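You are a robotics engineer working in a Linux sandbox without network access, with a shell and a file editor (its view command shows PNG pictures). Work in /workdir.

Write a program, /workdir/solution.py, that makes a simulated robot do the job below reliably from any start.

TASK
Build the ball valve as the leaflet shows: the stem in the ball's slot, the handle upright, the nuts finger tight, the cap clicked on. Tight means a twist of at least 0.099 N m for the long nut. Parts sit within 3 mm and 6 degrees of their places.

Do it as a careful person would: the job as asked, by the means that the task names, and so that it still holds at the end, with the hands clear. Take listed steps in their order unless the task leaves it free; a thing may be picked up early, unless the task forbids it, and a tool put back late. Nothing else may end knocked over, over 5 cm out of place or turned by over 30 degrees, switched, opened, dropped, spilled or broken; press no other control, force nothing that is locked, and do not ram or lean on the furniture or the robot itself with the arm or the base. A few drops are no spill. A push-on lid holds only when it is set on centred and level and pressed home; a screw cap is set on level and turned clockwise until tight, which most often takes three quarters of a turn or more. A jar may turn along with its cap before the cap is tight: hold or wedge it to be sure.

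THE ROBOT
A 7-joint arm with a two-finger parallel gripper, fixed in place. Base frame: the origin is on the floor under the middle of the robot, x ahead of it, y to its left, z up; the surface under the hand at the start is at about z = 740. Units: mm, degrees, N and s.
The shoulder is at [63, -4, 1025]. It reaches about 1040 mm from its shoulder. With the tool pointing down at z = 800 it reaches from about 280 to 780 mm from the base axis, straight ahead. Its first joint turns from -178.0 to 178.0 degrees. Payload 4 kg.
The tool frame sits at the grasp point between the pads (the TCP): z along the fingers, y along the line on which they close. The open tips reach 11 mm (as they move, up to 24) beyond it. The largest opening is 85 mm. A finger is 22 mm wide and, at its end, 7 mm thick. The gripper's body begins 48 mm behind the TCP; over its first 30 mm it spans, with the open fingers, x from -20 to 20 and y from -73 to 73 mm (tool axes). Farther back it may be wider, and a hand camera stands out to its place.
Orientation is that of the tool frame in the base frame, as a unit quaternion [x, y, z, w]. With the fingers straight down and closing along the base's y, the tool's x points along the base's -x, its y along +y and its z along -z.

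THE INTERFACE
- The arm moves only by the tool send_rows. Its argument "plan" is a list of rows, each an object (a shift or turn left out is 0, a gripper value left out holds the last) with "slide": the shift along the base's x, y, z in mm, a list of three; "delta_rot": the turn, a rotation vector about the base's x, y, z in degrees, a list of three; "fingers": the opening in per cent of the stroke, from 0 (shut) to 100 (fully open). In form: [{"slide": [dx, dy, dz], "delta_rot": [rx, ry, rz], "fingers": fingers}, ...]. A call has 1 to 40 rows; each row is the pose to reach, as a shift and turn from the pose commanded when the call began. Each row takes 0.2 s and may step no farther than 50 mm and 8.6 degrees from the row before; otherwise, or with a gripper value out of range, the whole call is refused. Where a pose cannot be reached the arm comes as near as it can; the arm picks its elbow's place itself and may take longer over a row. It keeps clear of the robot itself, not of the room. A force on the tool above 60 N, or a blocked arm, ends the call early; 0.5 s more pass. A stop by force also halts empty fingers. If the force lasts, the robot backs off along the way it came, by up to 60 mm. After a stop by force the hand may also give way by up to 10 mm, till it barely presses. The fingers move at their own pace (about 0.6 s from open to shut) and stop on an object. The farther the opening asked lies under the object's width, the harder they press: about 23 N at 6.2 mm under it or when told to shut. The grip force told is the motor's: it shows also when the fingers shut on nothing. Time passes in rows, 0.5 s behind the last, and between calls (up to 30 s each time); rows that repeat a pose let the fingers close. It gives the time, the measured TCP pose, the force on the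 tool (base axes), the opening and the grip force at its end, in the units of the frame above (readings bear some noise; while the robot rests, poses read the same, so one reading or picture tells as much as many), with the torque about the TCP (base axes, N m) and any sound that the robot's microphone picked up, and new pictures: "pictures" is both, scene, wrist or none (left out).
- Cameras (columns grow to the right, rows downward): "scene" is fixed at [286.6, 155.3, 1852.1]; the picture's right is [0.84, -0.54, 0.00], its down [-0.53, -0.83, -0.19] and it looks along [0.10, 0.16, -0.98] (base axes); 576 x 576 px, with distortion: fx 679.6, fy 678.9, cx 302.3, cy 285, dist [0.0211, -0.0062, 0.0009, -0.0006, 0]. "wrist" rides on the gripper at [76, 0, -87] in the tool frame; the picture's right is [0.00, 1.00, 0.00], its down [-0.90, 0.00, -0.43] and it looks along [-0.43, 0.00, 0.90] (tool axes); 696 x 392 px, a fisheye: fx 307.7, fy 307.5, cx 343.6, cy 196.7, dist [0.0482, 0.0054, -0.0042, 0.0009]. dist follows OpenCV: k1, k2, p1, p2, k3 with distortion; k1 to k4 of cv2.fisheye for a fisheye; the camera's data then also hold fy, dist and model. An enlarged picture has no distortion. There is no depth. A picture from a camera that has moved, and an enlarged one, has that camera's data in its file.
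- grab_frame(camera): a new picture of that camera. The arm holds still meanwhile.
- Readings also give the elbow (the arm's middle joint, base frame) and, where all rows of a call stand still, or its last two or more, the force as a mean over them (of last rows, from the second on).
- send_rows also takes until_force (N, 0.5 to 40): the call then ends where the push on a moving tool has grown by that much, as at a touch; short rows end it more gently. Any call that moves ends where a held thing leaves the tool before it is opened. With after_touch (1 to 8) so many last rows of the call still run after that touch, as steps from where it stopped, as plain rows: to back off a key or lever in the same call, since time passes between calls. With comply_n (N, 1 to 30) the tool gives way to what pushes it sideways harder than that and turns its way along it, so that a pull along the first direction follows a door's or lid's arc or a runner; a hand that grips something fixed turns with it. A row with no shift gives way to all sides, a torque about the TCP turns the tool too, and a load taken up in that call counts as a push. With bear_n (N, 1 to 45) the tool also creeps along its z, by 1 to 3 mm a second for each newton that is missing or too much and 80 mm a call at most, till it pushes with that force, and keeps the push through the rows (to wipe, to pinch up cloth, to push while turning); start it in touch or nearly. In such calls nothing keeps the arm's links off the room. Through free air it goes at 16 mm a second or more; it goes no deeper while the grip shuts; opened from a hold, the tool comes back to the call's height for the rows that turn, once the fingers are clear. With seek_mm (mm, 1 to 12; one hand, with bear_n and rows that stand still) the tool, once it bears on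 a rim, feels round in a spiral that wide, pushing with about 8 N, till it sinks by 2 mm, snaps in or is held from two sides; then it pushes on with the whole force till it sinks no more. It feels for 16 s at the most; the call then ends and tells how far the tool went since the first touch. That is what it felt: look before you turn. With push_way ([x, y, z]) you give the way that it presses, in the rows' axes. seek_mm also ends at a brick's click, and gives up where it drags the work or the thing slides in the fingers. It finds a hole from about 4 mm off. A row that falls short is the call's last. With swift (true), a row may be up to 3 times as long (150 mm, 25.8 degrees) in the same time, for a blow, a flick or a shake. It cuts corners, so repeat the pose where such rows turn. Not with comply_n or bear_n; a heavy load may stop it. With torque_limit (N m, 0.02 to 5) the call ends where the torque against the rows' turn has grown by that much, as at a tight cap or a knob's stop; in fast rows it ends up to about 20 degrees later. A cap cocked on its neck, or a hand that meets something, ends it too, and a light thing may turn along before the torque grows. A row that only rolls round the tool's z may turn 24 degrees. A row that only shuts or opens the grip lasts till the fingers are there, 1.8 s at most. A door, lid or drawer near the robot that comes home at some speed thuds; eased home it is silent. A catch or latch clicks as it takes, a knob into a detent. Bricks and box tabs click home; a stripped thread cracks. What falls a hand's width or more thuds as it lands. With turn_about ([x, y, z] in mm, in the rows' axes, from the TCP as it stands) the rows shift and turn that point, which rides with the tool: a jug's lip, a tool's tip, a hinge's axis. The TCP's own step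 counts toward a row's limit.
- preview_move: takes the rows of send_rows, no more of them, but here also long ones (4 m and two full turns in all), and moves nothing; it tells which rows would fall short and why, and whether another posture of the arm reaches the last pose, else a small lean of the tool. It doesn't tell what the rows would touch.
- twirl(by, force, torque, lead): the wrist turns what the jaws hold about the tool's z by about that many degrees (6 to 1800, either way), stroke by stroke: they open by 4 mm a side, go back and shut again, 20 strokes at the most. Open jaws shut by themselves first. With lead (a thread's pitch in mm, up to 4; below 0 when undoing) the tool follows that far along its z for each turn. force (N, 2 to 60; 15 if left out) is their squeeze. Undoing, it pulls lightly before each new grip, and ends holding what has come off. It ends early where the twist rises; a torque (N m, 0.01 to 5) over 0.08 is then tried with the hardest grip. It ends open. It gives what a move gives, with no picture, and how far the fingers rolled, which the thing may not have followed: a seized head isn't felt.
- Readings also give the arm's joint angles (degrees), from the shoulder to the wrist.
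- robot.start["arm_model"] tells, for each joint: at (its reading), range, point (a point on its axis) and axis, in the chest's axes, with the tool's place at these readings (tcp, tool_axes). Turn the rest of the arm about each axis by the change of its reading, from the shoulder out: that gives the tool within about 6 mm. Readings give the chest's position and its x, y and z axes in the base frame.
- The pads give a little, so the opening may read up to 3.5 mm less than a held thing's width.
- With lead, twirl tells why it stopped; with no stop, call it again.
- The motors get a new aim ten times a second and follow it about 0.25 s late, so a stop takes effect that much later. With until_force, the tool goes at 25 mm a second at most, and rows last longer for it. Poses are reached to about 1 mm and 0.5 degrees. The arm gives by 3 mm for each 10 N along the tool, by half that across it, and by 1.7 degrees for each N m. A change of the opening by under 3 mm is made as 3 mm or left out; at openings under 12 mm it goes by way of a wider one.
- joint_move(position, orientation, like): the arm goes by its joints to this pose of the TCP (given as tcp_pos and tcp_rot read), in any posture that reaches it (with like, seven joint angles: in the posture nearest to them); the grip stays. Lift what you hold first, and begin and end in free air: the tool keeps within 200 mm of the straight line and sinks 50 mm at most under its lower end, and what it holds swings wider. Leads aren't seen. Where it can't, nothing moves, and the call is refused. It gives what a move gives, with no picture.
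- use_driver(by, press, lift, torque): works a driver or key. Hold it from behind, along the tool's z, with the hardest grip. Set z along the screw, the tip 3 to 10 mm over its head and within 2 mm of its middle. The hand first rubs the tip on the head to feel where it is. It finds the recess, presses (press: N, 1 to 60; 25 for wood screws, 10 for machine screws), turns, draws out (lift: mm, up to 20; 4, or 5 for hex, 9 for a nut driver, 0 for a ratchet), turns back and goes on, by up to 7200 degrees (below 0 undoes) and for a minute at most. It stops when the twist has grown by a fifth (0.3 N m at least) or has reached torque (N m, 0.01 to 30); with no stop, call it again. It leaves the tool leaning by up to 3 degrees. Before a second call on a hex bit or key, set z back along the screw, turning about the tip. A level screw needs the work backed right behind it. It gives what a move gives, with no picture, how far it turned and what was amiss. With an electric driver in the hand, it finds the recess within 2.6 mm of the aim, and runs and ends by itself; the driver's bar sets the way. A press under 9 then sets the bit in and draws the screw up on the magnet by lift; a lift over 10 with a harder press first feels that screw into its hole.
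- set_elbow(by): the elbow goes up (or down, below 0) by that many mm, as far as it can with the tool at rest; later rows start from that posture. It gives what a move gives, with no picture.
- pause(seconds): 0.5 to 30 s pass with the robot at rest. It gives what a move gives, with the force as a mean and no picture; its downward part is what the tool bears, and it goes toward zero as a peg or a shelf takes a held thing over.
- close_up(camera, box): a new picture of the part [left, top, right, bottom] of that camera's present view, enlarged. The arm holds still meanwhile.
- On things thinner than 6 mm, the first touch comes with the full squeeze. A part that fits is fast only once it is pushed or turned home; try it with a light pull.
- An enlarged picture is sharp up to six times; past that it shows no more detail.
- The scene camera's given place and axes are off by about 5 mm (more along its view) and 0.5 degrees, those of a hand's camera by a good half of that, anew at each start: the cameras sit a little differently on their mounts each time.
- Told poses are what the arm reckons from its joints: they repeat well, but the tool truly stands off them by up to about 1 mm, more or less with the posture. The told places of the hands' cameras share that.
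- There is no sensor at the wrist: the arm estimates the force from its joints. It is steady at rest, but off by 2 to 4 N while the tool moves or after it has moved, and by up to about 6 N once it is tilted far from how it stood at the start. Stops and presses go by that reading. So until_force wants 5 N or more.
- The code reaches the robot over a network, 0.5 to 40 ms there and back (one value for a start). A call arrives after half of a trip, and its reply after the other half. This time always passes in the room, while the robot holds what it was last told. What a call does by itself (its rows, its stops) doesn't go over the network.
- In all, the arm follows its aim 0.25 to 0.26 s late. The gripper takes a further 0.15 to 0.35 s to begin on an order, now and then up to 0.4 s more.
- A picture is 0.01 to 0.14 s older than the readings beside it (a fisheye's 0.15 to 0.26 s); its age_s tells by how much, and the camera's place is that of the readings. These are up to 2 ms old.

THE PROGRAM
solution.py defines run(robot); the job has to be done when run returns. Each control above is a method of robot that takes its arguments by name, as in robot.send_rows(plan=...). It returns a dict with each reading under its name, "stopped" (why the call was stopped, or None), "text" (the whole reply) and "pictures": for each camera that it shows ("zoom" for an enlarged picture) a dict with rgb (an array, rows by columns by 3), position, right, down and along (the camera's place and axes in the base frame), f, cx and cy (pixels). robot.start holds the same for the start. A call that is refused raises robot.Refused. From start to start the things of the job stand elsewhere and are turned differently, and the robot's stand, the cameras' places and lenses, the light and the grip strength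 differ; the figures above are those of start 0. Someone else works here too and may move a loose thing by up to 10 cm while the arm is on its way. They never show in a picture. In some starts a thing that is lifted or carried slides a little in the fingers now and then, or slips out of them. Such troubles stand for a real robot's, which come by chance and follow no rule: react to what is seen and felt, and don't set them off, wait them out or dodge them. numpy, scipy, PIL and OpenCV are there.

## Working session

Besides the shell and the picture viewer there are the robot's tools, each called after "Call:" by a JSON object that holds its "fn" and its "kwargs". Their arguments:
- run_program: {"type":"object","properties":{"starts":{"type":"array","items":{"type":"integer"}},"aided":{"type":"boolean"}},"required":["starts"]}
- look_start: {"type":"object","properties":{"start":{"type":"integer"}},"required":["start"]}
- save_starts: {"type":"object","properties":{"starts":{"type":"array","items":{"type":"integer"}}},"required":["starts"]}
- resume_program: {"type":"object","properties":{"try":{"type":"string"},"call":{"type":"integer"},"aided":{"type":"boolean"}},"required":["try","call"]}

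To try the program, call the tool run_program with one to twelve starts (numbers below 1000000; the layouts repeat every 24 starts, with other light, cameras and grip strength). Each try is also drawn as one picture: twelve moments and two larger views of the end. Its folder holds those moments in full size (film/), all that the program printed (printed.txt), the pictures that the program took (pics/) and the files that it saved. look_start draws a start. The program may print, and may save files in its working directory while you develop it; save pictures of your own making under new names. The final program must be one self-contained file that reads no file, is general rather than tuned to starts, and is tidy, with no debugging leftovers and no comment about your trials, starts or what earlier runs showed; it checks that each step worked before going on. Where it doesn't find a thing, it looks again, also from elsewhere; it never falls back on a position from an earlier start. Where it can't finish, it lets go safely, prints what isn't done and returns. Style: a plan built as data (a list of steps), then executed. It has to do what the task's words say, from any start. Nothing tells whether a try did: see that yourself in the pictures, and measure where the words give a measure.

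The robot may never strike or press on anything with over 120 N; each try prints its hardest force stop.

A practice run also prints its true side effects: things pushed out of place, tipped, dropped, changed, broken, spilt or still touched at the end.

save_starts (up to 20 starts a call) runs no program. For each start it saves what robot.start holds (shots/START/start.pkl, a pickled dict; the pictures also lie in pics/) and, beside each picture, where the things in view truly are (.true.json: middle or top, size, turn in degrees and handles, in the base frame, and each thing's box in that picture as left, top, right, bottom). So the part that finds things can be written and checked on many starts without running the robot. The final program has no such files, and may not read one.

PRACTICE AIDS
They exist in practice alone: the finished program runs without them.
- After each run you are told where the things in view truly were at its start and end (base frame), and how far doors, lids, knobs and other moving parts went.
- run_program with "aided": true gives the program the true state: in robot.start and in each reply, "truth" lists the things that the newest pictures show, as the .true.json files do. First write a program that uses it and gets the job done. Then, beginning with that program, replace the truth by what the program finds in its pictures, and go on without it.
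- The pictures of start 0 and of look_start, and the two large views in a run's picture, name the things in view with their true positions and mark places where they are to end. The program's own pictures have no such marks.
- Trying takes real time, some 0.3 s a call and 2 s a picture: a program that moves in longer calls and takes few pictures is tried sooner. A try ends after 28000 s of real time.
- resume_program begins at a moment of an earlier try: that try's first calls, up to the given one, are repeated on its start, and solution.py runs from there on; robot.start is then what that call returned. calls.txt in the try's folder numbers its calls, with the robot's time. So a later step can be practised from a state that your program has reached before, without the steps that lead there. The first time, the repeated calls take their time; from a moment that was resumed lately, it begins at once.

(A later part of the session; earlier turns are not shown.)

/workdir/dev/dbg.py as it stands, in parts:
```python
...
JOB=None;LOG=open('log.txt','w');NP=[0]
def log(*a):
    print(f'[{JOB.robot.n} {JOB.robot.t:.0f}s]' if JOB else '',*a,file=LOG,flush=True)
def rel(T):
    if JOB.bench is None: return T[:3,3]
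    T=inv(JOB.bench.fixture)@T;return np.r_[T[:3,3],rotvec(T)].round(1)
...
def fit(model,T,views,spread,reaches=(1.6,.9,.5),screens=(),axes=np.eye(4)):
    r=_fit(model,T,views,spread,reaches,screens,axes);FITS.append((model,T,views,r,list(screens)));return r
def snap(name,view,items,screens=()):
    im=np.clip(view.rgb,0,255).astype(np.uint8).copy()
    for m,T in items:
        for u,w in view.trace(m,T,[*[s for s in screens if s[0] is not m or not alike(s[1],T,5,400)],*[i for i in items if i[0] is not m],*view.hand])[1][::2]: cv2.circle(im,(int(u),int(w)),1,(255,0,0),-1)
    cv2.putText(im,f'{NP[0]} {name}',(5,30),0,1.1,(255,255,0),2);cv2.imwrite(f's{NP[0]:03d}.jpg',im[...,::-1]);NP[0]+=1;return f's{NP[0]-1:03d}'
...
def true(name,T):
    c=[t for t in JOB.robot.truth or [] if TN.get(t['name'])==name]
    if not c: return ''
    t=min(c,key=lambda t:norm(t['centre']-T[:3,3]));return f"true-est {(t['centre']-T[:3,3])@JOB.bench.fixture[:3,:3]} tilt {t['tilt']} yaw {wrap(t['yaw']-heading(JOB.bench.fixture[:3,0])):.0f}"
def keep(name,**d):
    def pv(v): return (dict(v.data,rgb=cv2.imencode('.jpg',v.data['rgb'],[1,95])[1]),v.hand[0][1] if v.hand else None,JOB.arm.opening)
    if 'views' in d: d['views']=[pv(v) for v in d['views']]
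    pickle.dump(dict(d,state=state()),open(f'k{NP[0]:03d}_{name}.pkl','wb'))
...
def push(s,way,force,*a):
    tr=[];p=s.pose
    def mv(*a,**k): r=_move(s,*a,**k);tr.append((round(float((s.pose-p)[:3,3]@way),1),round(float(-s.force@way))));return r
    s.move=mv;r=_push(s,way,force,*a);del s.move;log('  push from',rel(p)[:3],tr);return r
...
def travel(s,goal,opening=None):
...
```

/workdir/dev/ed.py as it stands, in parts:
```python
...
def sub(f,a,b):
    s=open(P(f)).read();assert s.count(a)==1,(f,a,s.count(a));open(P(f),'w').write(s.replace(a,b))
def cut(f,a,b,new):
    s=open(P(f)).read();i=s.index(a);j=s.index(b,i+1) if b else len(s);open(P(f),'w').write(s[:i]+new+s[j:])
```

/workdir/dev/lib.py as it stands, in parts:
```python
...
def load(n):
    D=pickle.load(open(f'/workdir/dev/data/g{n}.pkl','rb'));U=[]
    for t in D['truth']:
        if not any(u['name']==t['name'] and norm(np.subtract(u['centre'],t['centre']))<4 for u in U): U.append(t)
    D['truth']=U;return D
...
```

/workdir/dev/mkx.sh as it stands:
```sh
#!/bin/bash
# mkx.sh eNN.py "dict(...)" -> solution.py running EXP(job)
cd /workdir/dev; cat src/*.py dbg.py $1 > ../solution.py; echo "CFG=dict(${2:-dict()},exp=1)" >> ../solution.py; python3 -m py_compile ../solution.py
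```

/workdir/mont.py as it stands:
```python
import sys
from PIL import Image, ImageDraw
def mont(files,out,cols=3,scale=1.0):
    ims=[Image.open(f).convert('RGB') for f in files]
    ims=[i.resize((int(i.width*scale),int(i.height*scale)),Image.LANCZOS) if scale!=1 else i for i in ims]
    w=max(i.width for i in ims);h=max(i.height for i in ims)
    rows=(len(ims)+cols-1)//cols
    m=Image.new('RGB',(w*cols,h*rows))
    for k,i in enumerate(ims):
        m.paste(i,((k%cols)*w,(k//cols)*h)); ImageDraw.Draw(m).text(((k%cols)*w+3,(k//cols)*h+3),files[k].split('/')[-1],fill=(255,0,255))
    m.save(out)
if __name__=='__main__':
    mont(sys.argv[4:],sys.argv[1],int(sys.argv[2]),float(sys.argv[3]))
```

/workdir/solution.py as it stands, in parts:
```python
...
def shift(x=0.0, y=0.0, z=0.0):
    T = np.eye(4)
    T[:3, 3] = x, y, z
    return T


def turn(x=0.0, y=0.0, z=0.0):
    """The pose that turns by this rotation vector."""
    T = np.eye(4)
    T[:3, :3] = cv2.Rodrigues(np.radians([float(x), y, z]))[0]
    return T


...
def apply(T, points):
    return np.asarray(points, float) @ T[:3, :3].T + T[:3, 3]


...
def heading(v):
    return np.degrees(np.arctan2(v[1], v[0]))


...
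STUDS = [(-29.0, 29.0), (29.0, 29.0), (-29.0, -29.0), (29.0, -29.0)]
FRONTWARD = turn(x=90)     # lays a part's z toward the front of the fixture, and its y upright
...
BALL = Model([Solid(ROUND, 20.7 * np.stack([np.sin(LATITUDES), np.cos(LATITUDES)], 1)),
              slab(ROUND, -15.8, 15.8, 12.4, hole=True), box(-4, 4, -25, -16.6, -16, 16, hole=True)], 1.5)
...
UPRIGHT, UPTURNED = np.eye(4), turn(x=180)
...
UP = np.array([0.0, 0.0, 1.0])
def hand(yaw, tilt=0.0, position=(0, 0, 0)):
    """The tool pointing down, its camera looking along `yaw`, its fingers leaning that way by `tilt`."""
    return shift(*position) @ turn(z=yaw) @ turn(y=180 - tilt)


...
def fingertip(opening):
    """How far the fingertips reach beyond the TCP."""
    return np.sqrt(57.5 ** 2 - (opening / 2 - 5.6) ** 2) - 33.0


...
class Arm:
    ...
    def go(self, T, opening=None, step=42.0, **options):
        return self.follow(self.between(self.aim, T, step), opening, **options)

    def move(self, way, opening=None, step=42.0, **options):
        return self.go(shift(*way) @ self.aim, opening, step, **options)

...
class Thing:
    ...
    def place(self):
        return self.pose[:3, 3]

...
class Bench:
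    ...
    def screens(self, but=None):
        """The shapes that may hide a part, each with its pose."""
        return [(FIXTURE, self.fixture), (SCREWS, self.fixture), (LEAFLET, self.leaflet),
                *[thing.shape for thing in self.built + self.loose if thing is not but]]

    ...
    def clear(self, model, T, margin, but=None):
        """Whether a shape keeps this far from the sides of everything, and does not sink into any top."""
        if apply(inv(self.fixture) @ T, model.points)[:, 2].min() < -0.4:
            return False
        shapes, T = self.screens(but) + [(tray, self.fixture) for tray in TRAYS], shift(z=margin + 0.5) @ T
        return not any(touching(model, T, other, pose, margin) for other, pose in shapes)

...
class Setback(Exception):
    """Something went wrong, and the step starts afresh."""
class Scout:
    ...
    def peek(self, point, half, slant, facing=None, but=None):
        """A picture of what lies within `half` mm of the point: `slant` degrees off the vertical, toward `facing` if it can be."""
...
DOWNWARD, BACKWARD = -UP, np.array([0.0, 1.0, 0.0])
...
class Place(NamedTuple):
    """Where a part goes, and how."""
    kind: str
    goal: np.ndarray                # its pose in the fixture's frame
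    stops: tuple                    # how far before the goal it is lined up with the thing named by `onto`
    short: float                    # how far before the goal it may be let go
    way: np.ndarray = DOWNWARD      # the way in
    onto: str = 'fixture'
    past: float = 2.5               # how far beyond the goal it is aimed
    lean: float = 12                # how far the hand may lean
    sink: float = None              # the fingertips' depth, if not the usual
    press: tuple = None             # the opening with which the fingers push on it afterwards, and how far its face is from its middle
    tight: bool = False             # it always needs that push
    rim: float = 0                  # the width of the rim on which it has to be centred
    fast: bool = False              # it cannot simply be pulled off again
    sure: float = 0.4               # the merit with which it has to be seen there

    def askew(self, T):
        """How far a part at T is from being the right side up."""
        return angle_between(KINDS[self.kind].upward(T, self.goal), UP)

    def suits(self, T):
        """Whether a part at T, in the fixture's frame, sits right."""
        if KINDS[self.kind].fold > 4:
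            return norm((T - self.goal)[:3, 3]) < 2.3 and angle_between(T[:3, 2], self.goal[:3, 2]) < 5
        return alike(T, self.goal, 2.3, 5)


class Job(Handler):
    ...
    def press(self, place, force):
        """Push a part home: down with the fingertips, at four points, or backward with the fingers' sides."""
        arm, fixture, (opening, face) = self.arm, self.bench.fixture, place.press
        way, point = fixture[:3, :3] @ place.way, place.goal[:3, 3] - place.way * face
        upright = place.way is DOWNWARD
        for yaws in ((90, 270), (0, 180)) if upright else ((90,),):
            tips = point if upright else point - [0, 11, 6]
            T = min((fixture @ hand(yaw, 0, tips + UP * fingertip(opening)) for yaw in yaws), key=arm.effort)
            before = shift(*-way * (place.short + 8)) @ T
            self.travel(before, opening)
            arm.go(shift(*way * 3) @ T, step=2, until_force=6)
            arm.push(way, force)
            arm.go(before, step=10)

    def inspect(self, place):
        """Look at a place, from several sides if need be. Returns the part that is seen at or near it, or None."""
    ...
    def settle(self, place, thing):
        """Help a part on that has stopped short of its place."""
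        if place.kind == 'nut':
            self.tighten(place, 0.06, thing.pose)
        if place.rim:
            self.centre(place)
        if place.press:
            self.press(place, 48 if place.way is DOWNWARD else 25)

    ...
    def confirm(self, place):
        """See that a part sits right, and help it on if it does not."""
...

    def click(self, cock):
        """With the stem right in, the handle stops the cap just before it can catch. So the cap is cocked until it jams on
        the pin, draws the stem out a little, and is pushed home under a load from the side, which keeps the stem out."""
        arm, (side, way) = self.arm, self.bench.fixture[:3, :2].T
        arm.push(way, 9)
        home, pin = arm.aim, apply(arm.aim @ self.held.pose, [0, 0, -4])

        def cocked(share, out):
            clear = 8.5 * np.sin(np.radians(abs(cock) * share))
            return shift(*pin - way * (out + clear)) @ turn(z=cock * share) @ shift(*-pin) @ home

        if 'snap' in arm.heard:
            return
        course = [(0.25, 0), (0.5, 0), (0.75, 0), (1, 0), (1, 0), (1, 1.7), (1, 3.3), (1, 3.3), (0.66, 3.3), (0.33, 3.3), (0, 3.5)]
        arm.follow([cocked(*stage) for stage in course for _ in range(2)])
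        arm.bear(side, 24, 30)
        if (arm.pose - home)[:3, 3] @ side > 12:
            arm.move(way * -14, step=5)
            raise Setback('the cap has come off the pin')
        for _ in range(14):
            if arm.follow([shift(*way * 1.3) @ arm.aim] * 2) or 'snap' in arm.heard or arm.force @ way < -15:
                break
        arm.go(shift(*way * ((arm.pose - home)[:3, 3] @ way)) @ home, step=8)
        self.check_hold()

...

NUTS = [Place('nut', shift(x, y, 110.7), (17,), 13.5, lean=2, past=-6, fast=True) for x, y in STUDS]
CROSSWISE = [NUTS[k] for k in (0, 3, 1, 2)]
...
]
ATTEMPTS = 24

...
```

Call:
{"fn": "resume_program", "kwargs": {"try": "057_start124", "call": 239, "aided": true}}

```text
start 124: the program ran to its end; ended at 401 s after 3 calls; force stops 0; side effects: none; picture: runs/059_start124/film.png
truly, at the start (base frame, mm): body seal middle [248.0, 639.0, 755.0], turned -49.0 degrees; body seal middle [191.0, 692.0, 755.0], turned -45.0 degrees; ball seat middle [221.0, 300.0, 746.0], turned -59.0 degrees; ball seat middle [193.0, 568.0, 745.0], turned -73.0 degrees; slotted ball middle [251.0, 409.0, 756.0], turned 147.0 degrees; centre body middle [348.0, 588.0, 763.0], turned 28.0 degrees; upper valve end middle [132.0, 464.0, 755.0], turned -89.0 degrees; stud washer middle [466.0, 368.0, 747.0], turned -26.0 degrees; stud washer middle [502.0, 332.0, 747.0], turned -53.0 degrees; stud washer middle [559.0, 332.0, 755.0], turned -45.0 degrees; stud washer middle [595.0, 296.0, 755.0], turned -48.0 degrees; valve stem middle [366.0, 285.0, 752.0], turned -45.0 degrees; gland ring middle [406.0, 252.0, 757.0], turned -45.0 degrees; wing handle middle [443.0, 215.0, 781.0], turned -45.0 degrees; long nut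 middle [668.0, 256.0, 746.0], turned 31.0 degrees; long nut middle [542.0, 289.0, 752.0], turned 160.0 degrees
truly, at the end (base frame, mm): body seal middle [329.0, 471.0, 779.0], turned -24.0 degrees; body seal middle [191.0, 692.0, 755.0], turned -45.0 degrees; ball seat middle [329.0, 471.0, 786.0], turned -55.0 degrees; ball seat middle [193.0, 568.0, 745.0], turned -73.0 degrees; slotted ball middle [329.0, 471.0, 803.0], turned -45.0 degrees; centre body middle [325.0, 467.0, 804.0], turned -46.0 degrees; upper valve end middle [132.0, 464.0, 755.0], turned -89.0 degrees; stud washer middle [466.0, 368.0, 747.0], turned -26.0 degrees; stud washer middle [502.0, 332.0, 747.0], turned -53.0 degrees; stud washer middle [559.0, 332.0, 755.0], turned -45.0 degrees; stud washer middle [595.0, 296.0, 755.0], turned -48.0 degrees; valve stem middle [295.0, 438.0, 802.0], turned -46.0 degrees; gland ring middle [406.0, 252.0, 757.0], turned -45.0 degrees; wing handle middle [443.0, 215.0, 781.0], turned -45.0 degrees; long nut middle [668.0, 256.0, 746.0], turned 31.0 degrees; long nut middle [542.0, 289.0, 752.0], turned 160.0 degrees
P body seal [329.0, 471.0, 779.0] yaw -24.0 tilt 0 [778.0, 781.0]
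P ball seat [329.0, 471.0, 786.0] yaw -55.0 tilt 0 [780.0, 791.0]
P slotted ball [329.0, 471.0, 803.0] yaw -45.0 tilt 0 [787.0, 819.0]
P centre body [325.0, 467.0, 804.0] yaw -46.0 tilt 0 [781.0, 827.0]
P valve stem [295.0, 438.0, 802.0] yaw -46.0 tilt 93 [795.0, 810.0]
P wing handle [443.0, 215.0, 781.0] yaw -45.0 tilt 90 [746.0, 815.0]
```

Call:
{"fn": "resume_program", "kwargs": {"try": "057_start124", "call": 253, "aided": true}}

```text
start 124: the program ran to its end; ended at 430 s after 3 calls; force stops 0; side effects: none; picture: runs/060_start124/film.png
truly, at the start (base frame, mm): body seal middle [248.0, 639.0, 755.0], turned -49.0 degrees; body seal middle [191.0, 692.0, 755.0], turned -45.0 degrees; ball seat middle [221.0, 300.0, 746.0], turned -59.0 degrees; ball seat middle [193.0, 568.0, 745.0], turned -73.0 degrees; slotted ball middle [251.0, 409.0, 756.0], turned 147.0 degrees; centre body middle [348.0, 588.0, 763.0], turned 28.0 degrees; upper valve end middle [132.0, 464.0, 755.0], turned -89.0 degrees; stud washer middle [466.0, 368.0, 747.0], turned -26.0 degrees; stud washer middle [502.0, 332.0, 747.0], turned -53.0 degrees; stud washer middle [559.0, 332.0, 755.0], turned -45.0 degrees; stud washer middle [595.0, 296.0, 755.0], turned -48.0 degrees; valve stem middle [366.0, 285.0, 752.0], turned -45.0 degrees; gland ring middle [406.0, 252.0, 757.0], turned -45.0 degrees; wing handle middle [443.0, 215.0, 781.0], turned -45.0 degrees; long nut middle [668.0, 256.0, 746.0], turned 31.0 degrees; long nut middle [542.0, 289.0, 752.0], turned 160.0 degrees
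truly, at the end (base frame, mm): body seal middle [329.0, 471.0, 780.0], turned -24.0 degrees; body seal middle [191.0, 692.0, 755.0], turned -45.0 degrees; ball seat middle [329.0, 471.0, 786.0], turned -54.0 degrees; ball seat middle [193.0, 568.0, 745.0], turned -73.0 degrees; slotted ball middle [330.0, 472.0, 804.0], turned -45.0 degrees; centre body middle [326.0, 468.0, 804.0], turned -45.0 degrees; upper valve end middle [132.0, 464.0, 755.0], turned -89.0 degrees; stud washer middle [466.0, 368.0, 747.0], turned -26.0 degrees; stud washer middle [502.0, 332.0, 747.0], turned -53.0 degrees; stud washer middle [559.0, 332.0, 755.0], turned -45.0 degrees; stud washer middle [595.0, 296.0, 755.0], turned -48.0 degrees; valve stem middle [297.0, 439.0, 802.0], turned -45.0 degrees; gland ring middle [406.0, 252.0, 757.0], turned -45.0 degrees; wing handle middle [443.0, 215.0, 781.0], turned -45.0 degrees; long nut middle [668.0, 256.0, 746.0], turned 31.0 degrees; long nut middle [542.0, 289.0, 752.0], turned 160.0 degrees
P body seal [329.0, 471.0, 780.0] yaw -24.0 tilt 0 [778.0, 781.0]
P ball seat [329.0, 471.0, 786.0] yaw -54.0 tilt 0 [780.0, 791.0]
P slotted ball [330.0, 472.0, 804.0] yaw -45.0 tilt 20 [782.0, 826.0]
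P centre body [326.0, 468.0, 804.0] yaw -45.0 tilt 0 [781.0, 827.0]
P valve stem [297.0, 439.0, 802.0] yaw -45.0 tilt 90 [796.0, 808.0]
P wing handle [443.0, 215.0, 781.0] yaw -45.0 tilt 90 [746.0, 815.0]
```

```bash
cd /workdir; cat dev/src/*.py > solution.py; ls -d runs/* | tail -4; ls runs/059*/pics runs/060*/pics
```

```text
runs/057_start131
runs/058_start124
runs/059_start124
runs/060_start124
runs/059_start124/pics:
272_zoom.json
272_zoom.png
273_wrist.json
273_wrist.png
274_scene.json
274_scene.png
275_zoom.json
275_zoom.png

runs/060_start124/pics:
289_zoom.json
289_zoom.png
290_wrist.json
290_wrist.png
291_scene.json
291_scene.png
292_zoom.json
292_zoom.png
```

```bash
cd /workdir
cat dev/src/*.py | cmp - solution.py && echo clean
grep -H "FINAL slotted" runs/*/log.txt | sed 's/runs.//; s/.log.txt:[^]]*]//' | awk '{$1=$1};1' | tail -40; echo; grep -H " inspect stem" runs/04*/log.txt runs/039*/log.txt | sed 's/runs.//; s/.log.txt//' | cut -c1-200 | tail -40
```

```text
clean
039_start80 FINAL slotted ball [ 0.6 0.4 63.1] yaw 0 tilt 0 [787.0, 819.0]
039_start81 FINAL slotted ball [-1. -0.3 62.8] yaw 0 tilt 0 [787.0, 819.0]
039_start83 FINAL slotted ball [ 1.2 -0.9 61.3] yaw 0 tilt 0 [787.0, 819.0]
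040_start60 FINAL slotted ball [ 0.4 0.2 63. ] yaw -1 tilt 0 [787.0, 819.0]
040_start62 FINAL slotted ball [ 0.3 1.7 62.8] yaw 1 tilt 0 [787.0, 819.0]
040_start64 FINAL slotted ball [ 0.1 1.8 62.9] yaw 0 tilt 0 [787.0, 819.0]
040_start67 FINAL slotted ball [-0.9 0.2 62.5] yaw -1 tilt 0 [787.0, 819.0]
040_start70 FINAL slotted ball [-0.6 1. 63. ] yaw 180 tilt 180 [787.0, 819.0]
040_start71 FINAL slotted ball [-1.2 2.2 62.5] yaw -179 tilt 180 [787.0, 819.0]
041_start74 FINAL slotted ball [-0.5 0.9 61.8] yaw 0 tilt 0 [787.0, 819.0]
041_start78 FINAL slotted ball [ 0.4 0.1 63.8] yaw 1 tilt 0 [787.0, 819.0]
041_start80 FINAL slotted ball [ 0.7 0.4 62.7] yaw 1 tilt 0 [787.0, 819.0]
041_start83 FINAL slotted ball [ 0.6 -0.3 61.9] yaw 1 tilt 0 [787.0, 819.0]
041_start84 FINAL slotted ball [ 0.4 1.2 63.1] yaw 0 tilt 0 [787.0, 819.0]
041_start85 FINAL slotted ball [-0. 2.2 62.6] yaw 0 tilt 0 [787.0, 819.0]
041_start86 FINAL slotted ball [ 0.5 -0.2 63.1] yaw 0 tilt 0 [787.0, 819.0]
041_start87 FINAL slotted ball [10. 3. 66.8] yaw -166 tilt 166 [786.0, 827.0]
042_start88 FINAL slotted ball [ 0.1 0.7 63.8] yaw 0 tilt 0 [787.0, 819.0]
042_start91 FINAL slotted ball [ 0.6 0.3 62.7] yaw 2 tilt 0 [787.0, 819.0]
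042_start94 FINAL slotted ball [ 1.1 1.8 63.1] yaw 0 tilt 0 [787.0, 819.0]
043_start100 FINAL slotted ball [-0.4 1.5 62.5] yaw 1 tilt 0 [787.0, 819.0]
043_start101 FINAL slotted ball [ 1.2 0.1 63.5] yaw 1 tilt 0 [787.0, 819.0]
043_start102 FINAL slotted ball [ 0.7 1.1 62.7] yaw 1 tilt 0 [787.0, 819.0]
043_start103 FINAL slotted ball [-0. 1.5 62.5] yaw 0 tilt 0 [787.0, 819.0]
043_start104 FINAL slotted ball [-1.6 0.2 63.6] yaw 0 tilt 0 [787.0, 819.0]
043_start105 FINAL slotted ball [-1.4 0.5 63.2] yaw 2 tilt 0 [787.0, 819.0]
043_start106 FINAL slotted ball [-0.2 2.7 62.5] yaw 1 tilt 0 [787.0, 819.0]
043_start107 FINAL slotted ball [ 0.7 -0. 63.4] yaw 0 tilt 0 [787.0, 819.0]
043_start96 FINAL slotted ball [-0. 2.3 63.7] yaw 0 tilt 0 [787.0, 819.0]
043_start97 FINAL slotted ball [ 1.5 0. 63.3] yaw 0 tilt 0 [787.0, 819.0]
043_start98 FINAL slotted ball [-0.1 0.9 63.1] yaw 0 tilt 0 [787.0, 819.0]
043_start99 FINAL slotted ball [-1.2 1. 62.5] yaw 0 tilt 0 [787.0, 819.0]
048_start28 FINAL slotted ball [-1.2 0.5 62.5] yaw 0 tilt 0 [787.0, 819.0]
048_start32 FINAL slotted ball [ 0.9 -2.1 63.4] yaw 0 tilt 0 [787.0, 819.0]
049_start25 FINAL slotted ball [-0.9 0.7 63.3] yaw -1 tilt 0 [787.0, 819.0]
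049_start27 FINAL slotted ball [-1.4 -0.9 63.5] yaw -1 tilt 0 [787.0, 819.0]
049_start32 FINAL slotted ball [ 0.3 -0. 63.2] yaw 2 tilt 0 [787.0, 819.0]
049_start33 FINAL slotted ball [-0.2 2. 62.9] yaw 0 tilt 0 [787.0, 819.0]
049_start34 FINAL slotted ball [-0.8 0.6 62.3] yaw 0 tilt 0 [787.0, 819.0]
049_start35 FINAL slotted ball [-0.3 0.2 63.3] yaw -1 tilt 0 [787.0, 819.0]

041_start80:[302 492s]  inspect stem True [0.73] coat [0.38 0.9 ] [ 0.1  0.8 -0.1  0.1 -0.8  0.1] true-est [ 0.71  0.33 -1.2 ] tilt 90 yaw 0 s050
041_start83:[221 363s]  inspect stem True [0.77] coat [0.37 0.88] [ 0.7  0.8 -0.4  0.8  0.4  0.3] true-est [ 0.56 -0.32 -1.79] tilt 90 yaw -0 s033
041_start84:[402 857s]  inspect stem True [0.7] coat [0.4  0.89] [ 0.6 -0.6 -0.3  1.  -0.1  0.4] true-est [ 1.44 -0.56 -0.67] tilt 90 yaw 0 s056
041_start85:[488 830s]  inspect stem True [0.75] coat [0.42 0.93] [ 0.6 -1.3 -0.3  0.7  1.1 -0.1] true-est [ 0.09  0.38 -1.23] tilt 90 yaw -180 s083
041_start86:[437 697s]  inspect stem True [0.8] coat [0.41 0.89] [-0.2 -1.   0.   0.3 -0.9  0.3] true-est [ 0.48 -1.68 -0.78] tilt 90 yaw 0 s077
042_start88:[217 364s]  inspect stem True [0.76] coat [0.39 0.9 ] [ 0.3  0.  -0.2  0.3 -0.   0.2] true-est [-0.65 -0.1  -0.04] tilt 90 yaw -0 s031
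042_start89:[313 535s]  inspect stem True [0.77] coat [0.38 0.9 ] [-0.   1.1 -0.1  0.4  1.  -0.2] true-est [ 0.43  0.03 -1.36] tilt 90 yaw -0 s051
042_start90:[275 479s]  inspect stem True [0.73] coat [0.36 0.92] [ 0.1  1.5 -0.1  0.5 -0.7  0.1] true-est [ 0.4   1.02 -1.47] tilt 90 yaw 0 s040
042_start91:[243 422s]  inspect stem True [0.79] coat [0.36 0.93] [ 0.3  1.7 -0.2  0.  -0.1  0.1] true-est [-0.21  0.96 -1.02] tilt 90 yaw -0 s034
042_start92:[273 472s]  inspect stem True [0.76] coat [0.35 0.88] [ 0.3  1.9 -0.2  0.6 -0.2  0.1] true-est [-1.94  1.18 -0.78] tilt 90 yaw 0 s044
042_start93:[245 416s]  inspect stem True [0.7] coat [0.39 0.9 ] [-0.   0.2 -0.   0.4  0.8  0. ] true-est [-0.55  0.01 -1.09] tilt 90 yaw -0 s038
042_start94:[267 450s]  inspect stem True [0.69] coat [0.39 0.9 ] [-0.1  0.2  0.   0.1 -0.8 -0.2] true-est [ 1.79  1.08 -0.66] tilt 90 yaw -1 s043
042_start95:[284 517s]  inspect stem True [0.7] coat [0.38 0.94] [ 0.1  0.6 -0.1  0.5 -0.3  0.1] true-est [ 0.87 -0.78 -0.28] tilt 90 yaw 0 s047
043_start100:[219 380s]  inspect stem True [0.76] coat [0.38 0.94] [ 1.   0.9 -0.4  0.7 -0.6  0.4] true-est [ 0.39  0.69 -1.29] tilt 90 yaw 1 s033
043_start101:[221 384s]  inspect stem True [0.78] coat [0.39 0.9 ] [ 0.4 -0.3 -0.2  0.7 -0.2  0.2] true-est [ 1.23 -1.34 -0.32] tilt 90 yaw 0 s032
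043_start102:[247 430s]  inspect stem True [0.71] coat [0.4  0.93] [ 0.7 -0.3 -0.3  0.8  0.1  0.3] true-est [ 1.78 -0.65 -1.05] tilt 90 yaw 0 s033
043_start103:[246 409s]  inspect stem True [0.77] coat [0.39 0.91] [ 0.4 -0.1 -0.2  1.  -0.4  0.1] true-est [-0.08  1.45 -1.27] tilt 90 yaw -0 s040
043_start104:[266 438s]  inspect stem True [0.73] coat [0.39 0.91] [ 0.2 -0.  -0.2  1.   1.1  0.3] true-est [-0.88 -0.59 -0.16] tilt 90 yaw 1 s042
043_start105:[274 464s]  inspect stem True [0.7] coat [0.4  0.93] [ 0.3 -0.6 -0.2  0.4 -0.7  0.1] true-est [-0.49 -0.29 -0.53] tilt 90 yaw -0 s044
043_start106:[298 499s]  inspect stem True [0.78] coat [0.36 0.88] [ 0.8  1.6 -0.4  0.4 -0.7  0.5] true-est [-0.16  2.64 -1.32] tilt 90 yaw 1 s049
043_start107:[223 377s]  inspect stem True [0.74] coat [0.37 0.92] [ 0.2  1.1 -0.2  0.7 -0.8  0.1] true-est [-0.09  0.61 -0.34] tilt 90 yaw -0 s033
043_start96:[254 416s]  inspect stem True [0.76] coat [0.37 0.92] [-0.3  1.3  0.   0.5  0.3 -0.1] true-est [-0.18  2.29 -0.12] tilt 90 yaw -0 s038
043_start97:[237 410s]  inspect stem True [0.77] coat [0.39 0.88] [ 0.6 -0.2 -0.3  1.4  0.1  0.8] true-est [ 1.54 -1.44 -0.47] tilt 91 yaw 1 s038
043_start98:[300 477s]  inspect stem True [0.73] coat [0.42 0.91] [-0.1 -1.  -0.   1.6  0.3 -0.1] true-est [-0.72 -1.28 -0.65] tilt 92 yaw -1 s050
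043_start99:[391 685s]  inspect stem True [0.7] coat [0.39 0.89] [-0.1 -0.1  0.   0.6 -0.9  0.1] true-est [-1.24 -0.42 -1.3 ] tilt 90 yaw -0 s059
048_start28:[459 837s]  inspect stem True [0.69] coat [0.38 0.88] [ 0.9  0.9 -0.4  0.7 -0.9  0.4] true-est [ 0.96  1.2  -1.31] tilt 90 yaw 0 s068
048_start32:[509 885s]  inspect stem True [0.75] coat [0.38 0.9 ] [-0.3  0.5  0.1 -0.   1.  -0.2] true-est [ 0.08 -0.07  0.6 ] tilt 90 yaw -0 s091
049_start25:[515 1093s]  inspect stem True [0.76] coat [0.38 0.87] [ 0.2  0.5 -0.2  0.5 -0.9  0.1] true-est [-1.5  -0.08 -0.41] tilt 90 yaw 0 s073
049_start27:[585 1024s]  inspect stem True [0.72] coat [0.41 0.87] [-0.4 -1.   0.2  0.3  0.1  0. ] true-est [-2.15 -1.7  -0.29] tilt 90 yaw -0 s083
049_start32:[478 845s]  inspect stem True [0.74] coat [0.38 0.92] [ 0.4  0.4 -0.3  1.1 -0.8  0.4] true-est [157.89 -60.27 -50.7 ] tilt 90 yaw -0 s086
049_start33:[298 507s]  inspect stem True [0.78] coat [0.38 0.9 ] [-0.1  1.1 -0.1  0.1  0.3 -0.1] true-est [-0.15  2.19 -0.86] tilt 90 yaw 0 s050
049_start34:[436 988s]  inspect stem True [0.77] coat [0.4 0.9] [-0.5 -0.9  0.1  0.3 -0.7 -0. ] true-est [-1.53 -1.55 -1.48] tilt 90 yaw -0 s071
049_start35:[360 598s]  inspect stem True [0.76] coat [0.4  0.88] [ 0.1 -0.6 -0.1  1.6  0.6  0.1] true-est [-1.73 -1.25 -0.53] tilt 91 yaw -0 s054
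039_start73:[271 431s]  inspect stem True [0.73] coat [0.38 0.9 ] [-0.2  0.2  0.   0.3 -0.6 -0. ] true-est [-0.38 -0.19 -0.05] tilt 90 yaw -180 s043
039_start74:[212 338s]  inspect stem True [0.74] coat [0.39 0.87] [ 0.4 -0.1 -0.3  1.2 -0.9  0.4] true-est [ 0.34  0.02 -1.87] tilt 90 yaw 1 s031
039_start76:[224 365s]  inspect stem True [0.75] coat [0.36 0.91] [ 0.2  1.3 -0.2  0.3 -0.7 -0. ] true-est [ 0.8   1.05 -1.02] tilt 90 yaw -0 s035
039_start77:[236 392s]  inspect stem True [0.76] coat [0.39 0.9 ] [ 0.4 -0.1 -0.2  0.9  0.9  0.5] true-est [ 0.63 -0.69 -0.06] tilt 90 yaw 1 s035
039_start78:[248 409s]  inspect stem True [0.74] coat [0.4  0.88] [ 0.5 -0.6 -0.3  1.1  1.   0.2] true-est [ 1.49 -1.68  0.15] tilt 90 yaw 0 s033
039_start81:[218 347s]  inspect stem True [0.72] coat [0.4  0.88] [ 0.5 -0.4 -0.3  1.2 -0.   0.4] true-est [ 0.02 -2.08 -0.9 ] tilt 92 yaw 0 s032
039_start83:[239 378s]  inspect stem True [0.76] coat [0.41 0.89] [ 0.5 -1.  -0.3  0.4  1.   0.1] true-est [ 0.45 -3.04 -2.35] tilt 90 yaw -0 s036
```

```bash
cd /workdir; python3 mont.py /tmp/a.png 2 0.8 runs/059_start124/pics/275_zoom.png runs/060_start124/pics/292_zoom.png runs/059_start124/pics/272_zoom.png runs/060_start124/pics/289_zoom.png; sed -n 1,129p dev/src/e_world.py
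```

```text
# ---------------------------------------------------------------- what lies where

WORKTOP = (-560, 560, -252, 360)     # the part of the table, in the fixture's frame, where parts are sought and put
LEVELS = (0.0, 6.0, 9.6, 14.0)       # the table, a tray's floor, the fixture's plate, a tray's ribs
LEDGES = (20, 38, 58, 82, 108)       # about where the lowest point of a part may be that has caught on the valve
DECKS = {'body': 85.5, 'end': 96.7}  # the valve's top, once this part is on


class Thing:
    def __init__(self, kind, pose):
        self.kind, self.pose = kind, pose

    @property
    def place(self):
        return self.pose[:3, 3]

    @property
    def top(self):
        return self.place[2] + (self.kind.model.points @ self.pose[2, :3]).max()

    @property
    def shape(self):
        return self.kind.model, self.pose


class Bench:
    """What is known of the table: the fixture with what is built on it, the furniture and the loose parts."""

    def __init__(self, fixture):
        self.fixture, self.leaflet = fixture, fixture @ shift(0, 130)
        self.loose, self.built = [], []
        self.misses = []        # where a part could not be taken or put down, with the hand's orientation; and the hold

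    def screens(self, but=None):
        """The shapes that may hide a part, each with its pose."""
        return [(FIXTURE, self.fixture), (SCREWS, self.fixture), (LEAFLET, self.leaflet),
                *[thing.shape for thing in self.built + self.loose if thing is not but]]

    def trouble(self, place):
        return [miss for miss in self.misses if norm(miss[0][:3, 3] - place) < 20]

    def clear(self, model, T, margin, but=None):
        """Whether a shape keeps this far from the sides of everything, and does not sink into any top."""
        if apply(inv(self.fixture) @ T, model.points)[:, 2].min() < -0.4:
            return False
        shapes, T = self.screens(but) + [(tray, self.fixture) for tray in TRAYS], shift(z=margin + 0.5) @ T
        return not any(touching(model, T, other, pose, margin) for other, pose in shapes)

    @property
    def deck(self):
        """The middle of the valve's top, as far as it is built."""
        return apply(self.fixture, [0, 0, max([40] + [DECKS.get(thing.kind.name, 0) for thing in self.built])])

    def ground(self, point):
        """The point on the table, a tray's floor, the fixture's plate or the valve's top under this one."""
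        x, y, z = apply(inv(self.fixture), point)
        if max(abs(x), abs(y)) < 42 and z > 36:
            return np.r_[point[:2], self.deck[2]]
        floors = [(FIXTURE, 9.6)] + [(tray, 6.0) for tray in TRAYS]
        return apply(self.fixture, [x, y, max([0] + [z for model, z in floors if model.contains(np.array([[x, y, 3.0]]))[0]])])

    def vacant(self, kind, T, but=None):
        """Whether a loose part could be there for all that is known."""
        x, y, z = apply(inv(self.fixture), T[:3, 3])
        points, aloft = apply(T, kind.model.core[:300]), z > 36 and np.hypot(x, y) > 3
        return (WORKTOP[0] < x < WORKTOP[1] and WORKTOP[2] < y < WORKTOP[3] and (abs(x) > 55 or abs(y) > 20 or aloft)
                and not any(thing.kind is kind and norm((thing.pose - T)[:2, 3]) < 6 for thing in self.loose if thing is not but)
                and all(model.contains(apply(inv(pose), points)).mean() < 0.06 + 0.2 * aloft for model, pose in self.screens(but)))

    def spot(self, kind, areas, rests, count=1, but=None, aloft=False):
        """Matches for a kind, as (merit, pose); each area is a view, a middle and a half width. Unless `aloft`, it lies on the ground."""
        found = [(score, T, view, middle) for view, middle, half in areas for score, T in search(kind, view, middle, half, rests)]
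        tried, tip = [], 10 if len(rests) > len(kind.rests) else 1
        for _, T, view, middle in sorted(found, key=lambda f: -f[0]):
            sight = view.eye - T[:3, 3]
            if not aloft:
                T = shift(*sight * (self.ground(np.r_[T[:2, 3], middle[2]])[2] - middle[2]) / sight[2]) @ T
            screens = self.screens(but)
            fresh = sum(norm(T[:3, 3] - U[:3, 3]) < 10 for _, U in tried) < 2 * len(rests)
            if fresh and self.vacant(kind, T, but) and view.coat(kind, T, screens)[0] > 0.4:
                T, agree = fit(kind.model, T, [view], (3, 3, 8 if aloft else 2, tip, tip, 8), (4, 2.5, 1.5, 0.9), screens)
                tried.append((merit(kind, T, [view], agree, screens), T))
                if len(tried) >= 2 * count * len(rests) + 2 * len(areas):
                    break
        return tried

    def measure(self, thing, views):
        """Fit a loose part to views from above and from the side: flat or leaning, either way round. Returns the merit."""
        kind, T, screens = thing.kind, thing.pose, self.screens(thing)
        sight = views[0].eye - thing.place
        rises = (0, 4, 8, 14, -6, -12, -18) if kind.snags and thing.top > self.deck[2] + 5 else (0, 4, 8)
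        starts = [shift(*sight * rise / sight[2]) @ T for rise in rises]
        if kind.model.radius < 15:
            starts += [placed(turn(*tip) @ T, starts[1][:3, 3]) for tip in ((24, 0), (-24, 0), (0, 24), (0, -24))]
        starts += [T @ other for other in kind.mixups] + [placed(turn(*unit(sight) * 180) @ T, thing.place)] * kind.snags * kind.thin
        tried = [fit(kind.model, U, views, (3, 3, 3, 8, 8, 8), (3, 1.6, 0.9, 0.5), screens) for U in starts]
        T, agree = max(tried, key=lambda f: f[1])
        thing.pose = T
        for rest in kind.rests:
            axis = kind.upward(T, rest)
            height = apply(inv(self.fixture), T[:3, 3])[2] - rest[2, 3]
            level = min(LEVELS, key=lambda z: abs(z - height))
            if angle_between(axis, UP) < 5:
                U = placed(turn(*unit(cross(axis, UP)) * angle_between(axis, UP)) @ T, T[:3, 3])
                U = shift(z=level - height) @ U if height < 0 or abs(level - height) < 1.3 else U
                thing.pose, agree = fit(kind.model, U, views, (1, 1, 0.01, 0.01, 0.01, 3), (0.9, 0.5), screens)
        return merit(kind, thing.pose, views, agree, screens)

    def free_spots(self, near, shoulder):
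        """Places on the bare table for a part to be put on, the handiest first."""
        grid = apply(self.fixture, [(x, y, 0) for x in range(-425, 426, 25) for y in range(-200, 126, 25)])
        shapes = self.screens() + [(tray, self.fixture) for tray in TRAYS]
        clutter = np.concatenate([apply(pose, model.points[::7]) for model, pose in shapes])
        room = cKDTree(clutter[:, :2]).query(grid[:, :2])[0]
        out = norm((grid - shoulder)[:, :2])
        way = norm(grid - near) + norm(grid - self.fixture[:3, 3])
        cost = np.maximum(70 - room, 0) / 10 + np.maximum(abs(out - 500) - 90, 0) / 30 + way / 300
        return [grid[k] for k in np.argsort(cost) if room[k] > 25 and not self.trouble(grid[k])
                and abs(self.ground(grid[k])[2] - grid[k, 2]) < 1][:24:4]

    def perches(self, washer):
        """Places on the ribs of the washers' tray, the handiest first."""
        def cost(spot):
            room = min([norm(spot - thing.place) for thing in self.loose if thing is not washer] + [45])
            return norm(spot - washer.place) - 12 * room

        return sorted(apply(self.fixture, [(x, y, LEVELS[-1]) for x in WASHER_RIBS for y in (55, 65, 75)]), key=cost)
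```

View /tmp/a.png

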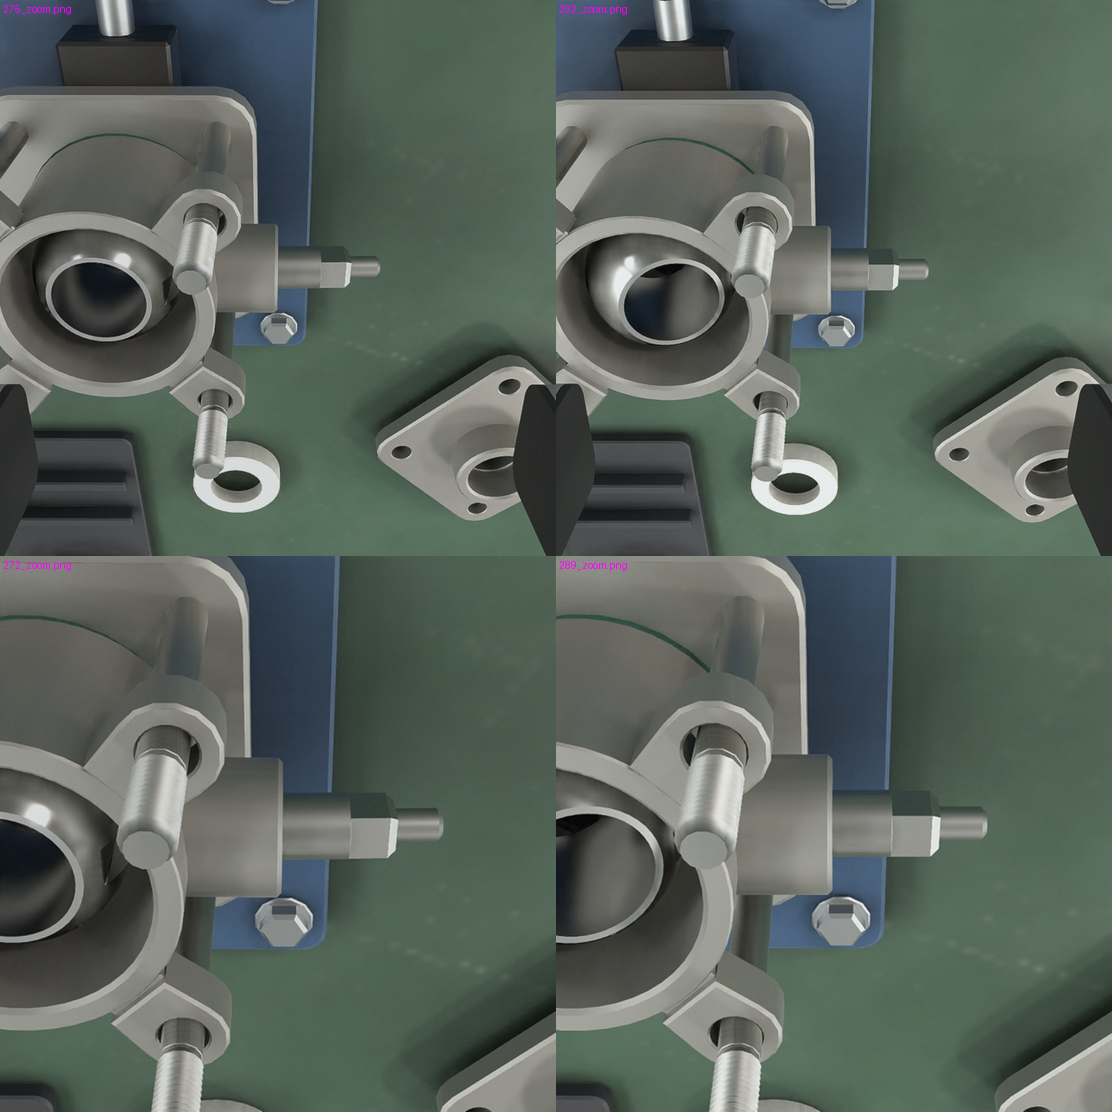

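Call:
{"fn": "save_starts", "kwargs": {"starts": [124]}}

```text
shots/124: start.pkl, pics/000_scene.true.json, pics/000_wrist.true.json
```

```bash
cd /workdir/dev; cat t36.py; cat ed.py; cat e24.py | head -40; grep -n "def alike" -A4 src/a_geom.py; grep -n "def turn" -A6 src/a_geom.py; grep -c "" ../runs/041_start87/log.txt; grep -n "FUZZ\|SABOT\|GIVE\|== [0-9]" ../runs/041_start87/log.txt | cut -c1-120 | head -20
```

```text
from lib import *
import time
def world(n,run='050',upto=27):
    r=_R();r.start=pickle.load(open(f'/workdir/shots/{n}/start.pkl','rb'));j=Job(r);m,F=pickle.load(open('/tmp/cal50.pkl','rb'))[n]
    j.arm.mount=m;j.bench=Bench(F);j.bench.leaflet=F@shift(0,130)
    j.bench.built=[Thing(KINDS[s[2].kind],F@s[2].goal) for s in PLAN[:upto] if s[1] is Job.build]
    j.arm.aim=j.arm.within(F@hand(90,0,(0,-120,330)));return j
from lib import _R
if __name__=='__main__':
    j=world(118);P=pics('050_start118');k=KINDS['cap'];b=j.bench
    V=[pic(f,j.arm.mount) for f in P[-2:]]
    for R in (UPRIGHT,UPTURNED):
        th=Thing(k,placed(turn(z=45)@R,[716,167,747]));b.loose=[th]
        print(b.measure(th,V),th.place,rotvec(th.pose),inv(b.fixture)@th.pose[:,3])
    for R in (UPRIGHT,UPTURNED):
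        th=Thing(k,placed(turn(z=45)@R,[716,167,746.6]));b.loose=[th];t0=time.time()
        g=list(j.grips(th,k.holds));print(len(g),sorted({round(tilt_for(G.pose[2,:3])) for c,G in g}))
        print('fit',bool(j.plan_fit(th,TIP)),'aside',bool(j.plan_aside(th,TIP)),'last',bool(j.plan_aside(th,TIP,True)),'shove',j.plan_shove(th) is not None,time.time()-t0)
def P(f): return '/workdir/dev/src/'+f+('' if f.endswith('.py') else '.py') if not f.startswith('/') else f
def sub(f,a,b):
    s=open(P(f)).read();assert s.count(a)==1,(f,a,s.count(a));open(P(f),'w').write(s.replace(a,b))
def cut(f,a,b,new):
    s=open(P(f)).read();i=s.index(a);j=s.index(b,i+1) if b else len(s);open(P(f),'w').write(s[:i]+new+s[j:])

def EXP(job):
    arm=job.arm;b=job.bench;F=b.fixture;kind=KINDS['stem'];place=PLAN[5][2]
    b.loose=[Thing(kind,F@shift(157,-104,12)@FRONTWARD)]
    def st(n): return f"{n} o{arm.opening} g{arm.state['grip_force']} F{arm.force[2]:.0f} t{rel(arm.pose)[2]-fingertip(arm.opening):.1f}"
    for first in (0,0,1,1,0,1):
        job.searches=0;th=job.find(place);g,Q=job.plan_fit(th,place);pose=g.pose;w=g.hold.width;tr=[]
        job.travel(pose@shift(z=-45),g.opening);arm.touch(shift(z=2)@pose,9,5);tr.append(st('near'))
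        if first: arm.grip(w+5);tr.append(st('narrow'))
        arm.go(shift(z=-g.hold.dip)@pose,w+5,step=3);tr.append(st('dn'))
        arm.pinch(w,False);tr.append(st('pinch'));log('TRY',first,' | '.join(tr))
        arm.go(shift(z=1)@pose,max(g.opening,arm.opening+5));arm.go(pose@shift(z=-45))
75:def alike(A, B, mm, degrees):
76-    return norm((A - B)[:3, 3]) < mm and norm(rotvec(A @ inv(B))) < degrees
77-
78-
79-# ---------------------------------------------------------------- shapes
25:def turn(x=0.0, y=0.0, z=0.0):
26-    """The pose that turns by this rotation vector."""
27-    T = np.eye(4)
28-    T[:3, :3] = cv2.Rodrigues(np.radians([float(x), y, z]))[0]
29-    return T
30-
31-
191
1:[0 0s] == 0 find the fixture and the parts
15:[40 59s] == 1 lower seal
31:[87 158s] == 2 lower seat, cup up
36:[104 182s] FUZZ drop seat 10 of 17 [  2.4 -72.6 127.6]
69:[204 327s] == 3 ball, slot to the front
80:[243 400s] FUZZ drop ball 17 of 40 [-169.6   46.1   46.5]
99:[291 471s] == 4 centre body
104:[309 501s] FUZZ drop body 15 of 26 [-47.7 -39.9 143.5]
186:[414 1042s] GIVE UP
```

```bash
cd /workdir/dev; cat > /tmp/e.py <<'E'
from ed import *
sub('h_job',"    tight: bool = False             # it always needs that push\n",
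"    force: float = 48               # how hard they may push; with 0, only as far as the goal\n    tight: bool = False             # it always needs that push\n")
sub('h_job',"""            arm.go(shift(*way * 3) @ T, step=2, until_force=6)
            arm.push(way, force)
""","""            arm.go(shift(*way * 3) @ T if force else T, step=2, until_force=6)
            if force:
                arm.push(way, force)
""")
sub('h_job',"self.press(place, 48 if place.way is DOWNWARD else 25)","self.press(place, place.force)")
sub('h_job',"""    def click(self, cock):
""",'''    def level(self, place):
        """See that the stem has not tipped the loose ball; if it has, roll the ball back under the fingertips."""
        arm, bench, opening = self.arm, self.bench, 12
        ball = next(thing for thing in bench.built if thing.kind.name == place.kind)
        views = [self.peek(ball.place, 35, slant, heading(bench.fixture[:3, 1]), ball) for slant in (0, 30)]
        fits = [fit(BALL, ball.pose @ turn(x=tip), views, (1, 2, 1, 6, 3, 0.05), (3, 1.6, 0.9, 0.5), bench.screens(ball), bench.fixture)
                for tip in range(-36, 37, 12)]
        seen = Thing(ball.kind, max(fits, key=lambda f: f[1])[0])
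        if place.askew(seen.pose) > 4:
            rim = [0, 0, BALL.points[:, 2].max()]
            end = min((ball.pose @ hand(yaw, 0, rim + UP * (fingertip(opening) - 3)) for yaw in (0, 180)), key=arm.effort)
            start = shift(*apply(seen.pose, rim)[:2] - ball.place[:2], seen.top - ball.top) @ end
            self.travel(shift(z=20) @ start, opening)
            arm.go(start, step=2, until_force=15)
            arm.go(end, step=1)
            arm.move(UP * 25, step=10)
            raise Setback('the ball was tipped')

    def click(self, cock):
''')
cut('h_job',"NUTS = [Place(","ATTEMPTS = 24",'''CORE = Place('ball', shift(z=62.8), (75, 14), 2, sure=0.25)
NUTS = [Place('nut', shift(x, y, 110.7), (17,), 13.5, lean=2, past=-6, fast=True) for x, y in STUDS]
CROSSWISE = [NUTS[k] for k in (0, 3, 1, 2)]
ON_STEM = dict(way=BACKWARD, onto='stem', lean=56, force=25)
WING = Place('handle', shift(0, -60.4, 62.1) @ FRONTWARD, (22, 11), 2, press=(12, 4.1), sure=0.33, **ON_STEM)
TIP = Place('cap', shift(0, -71.9, 61.8) @ FRONTWARD, (13,), 2.5, press=(0, 7.45), fast=True, sure=0.35, **ON_STEM)
PLAN = [
    ('find the fixture and the parts', Job.set_up),
    ('lower seal', Job.build, Place('seal', shift(z=39.2), (85, 14), 10.5, lean=2, press=(52, 1.35), tight=True)),
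    ('lower seat, cup up', Job.build, Place('seat', shift(z=45.3), (80, 10), 2.5, press=(30, 5.45), sure=0.52)),
    ('ball, slot to the front', Job.build, CORE),
    ('centre body', Job.build, Place('body', shift(z=62.8), (80, 40), 2.5, press=(52, 21.8), sure=0.35)),
    ('stem', Job.build, Place('stem', shift(0, -45.2, 62.8) @ FRONTWARD, (36,), 2.2, BACKWARD, 'body', past=0.3, lean=56,
                              press=(0, 28.1), force=0, sure=0.35)),
    ('ball level', Job.level, CORE),
    ('upper seat, cup down', Job.build, Place('seat', shift(z=80) @ UPTURNED, (50, 15), 6, sink=-1, press=(26, 5.45), sure=0.45)),
    ('upper seal', Job.build, Place('seal', shift(z=86), (40, 8), 5.5, lean=2, rim=59.6)),
    ('upper end', Job.build, Place('end', shift(z=96.3), (45, 28), 5.5, press=(52, 0.4), tight=True, sure=0.33)),
    *[(f'washer {k + 1}', Job.build, Place('washer', shift(x, y, 97.7), (22,), 8, press=(10, 1), sure=0.52))
      for k, (x, y) in enumerate(STUDS)],
    *[(f'nut {k + 1}', Job.build, nut) for k, nut in enumerate(CROSSWISE)],
    *[(f'nut {k + 1} to {torque} N m', Job.tighten, nut, torque) for torque in (0.12, 0.16) for k, nut in enumerate(CROSSWISE)],
    ('gland ring', Job.build, Place('ring', shift(0, -51.1, 62.4) @ FRONTWARD, (33, 21), 2, press=(14, 5.07), **ON_STEM)),
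    ('handle', Job.build, WING),
    ('cap, clicked on', Job.click_on, TIP),
    ('handle upright', Job.straighten, WING, TIP),
    ('take the hand away', Job.withdraw),
]
''')
E
PYTHONPATH=.:$PYTHONPATH python3 /tmp/e.py
cat > /tmp/ad.py <<'E'
from lib import *
import shutil
m,F=pickle.load(open('/tmp/c124.pkl','rb'));d='/workdir/runs/057_start124';shutil.copy('/workdir/shots/124/start.pkl',d+'/start.pkl')
for step,call in((5,239),(6,253)):
    miss=Counter(s[2].kind for s in PLAN[step:] if s[1] in (Job.build,Job.click_on))
    built=[(s[2].kind,F@s[2].goal) for s in PLAN[:step] if s[1] is Job.build]
    pickle.dump(dict(mount=m,n=call,missing=miss,surveys=0,bench=(F,F@shift(0,130),[],built),held=None,last=None,aim=None),open(f'{d}/step{step:02d}.pkl','wb'))
E
PYTHONPATH=.:$PYTHONPATH python3 /tmp/ad.py
cat >> dbg.py <<'E'
_level=Job.level
def level(s,place):
    FITS.clear()
    try: _level(s,place)
    finally:
        if FITS:
            x=max(FITS,key=lambda x:x[3][1]);T=x[3][0];keep('level',views=VIEWS[-2:],truth=JOB.robot.truth)
            log(' level',rel(T),[round(x[3][1],2) for x in FITS],[round(rel(x[3][0])[3]) for x in FITS],true('ball',T),*[snap('level',v,[(BALL,T)],s.bench.screens()) for v in x[2]])
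PLAN[6]=(PLAN[6][0],level,*PLAN[6][2:])
E
cat > e25.py <<'E'

def EXP(job):
    def lev():
        for _ in range(5):
            try: level(job,CORE);return
            except Setback as e: log('SETBACK',e)
    stem=PLAN[5][2]
    if CFG['step']==5:
        lev();job.confirm(stem);lev()
        for f in (0,0,25,25,25):
            job.press(stem,f);log('PRESSED',f);lev();job.inspect(stem)
    else:
        lev();job.inspect(stem)
E
./mkx.sh e25.py "{'from':57,'step':6}"; tail -2 ../solution.py
```

```text
        lev();job.inspect(stem)
CFG=dict({'from':57,'step':6},exp=1)
```

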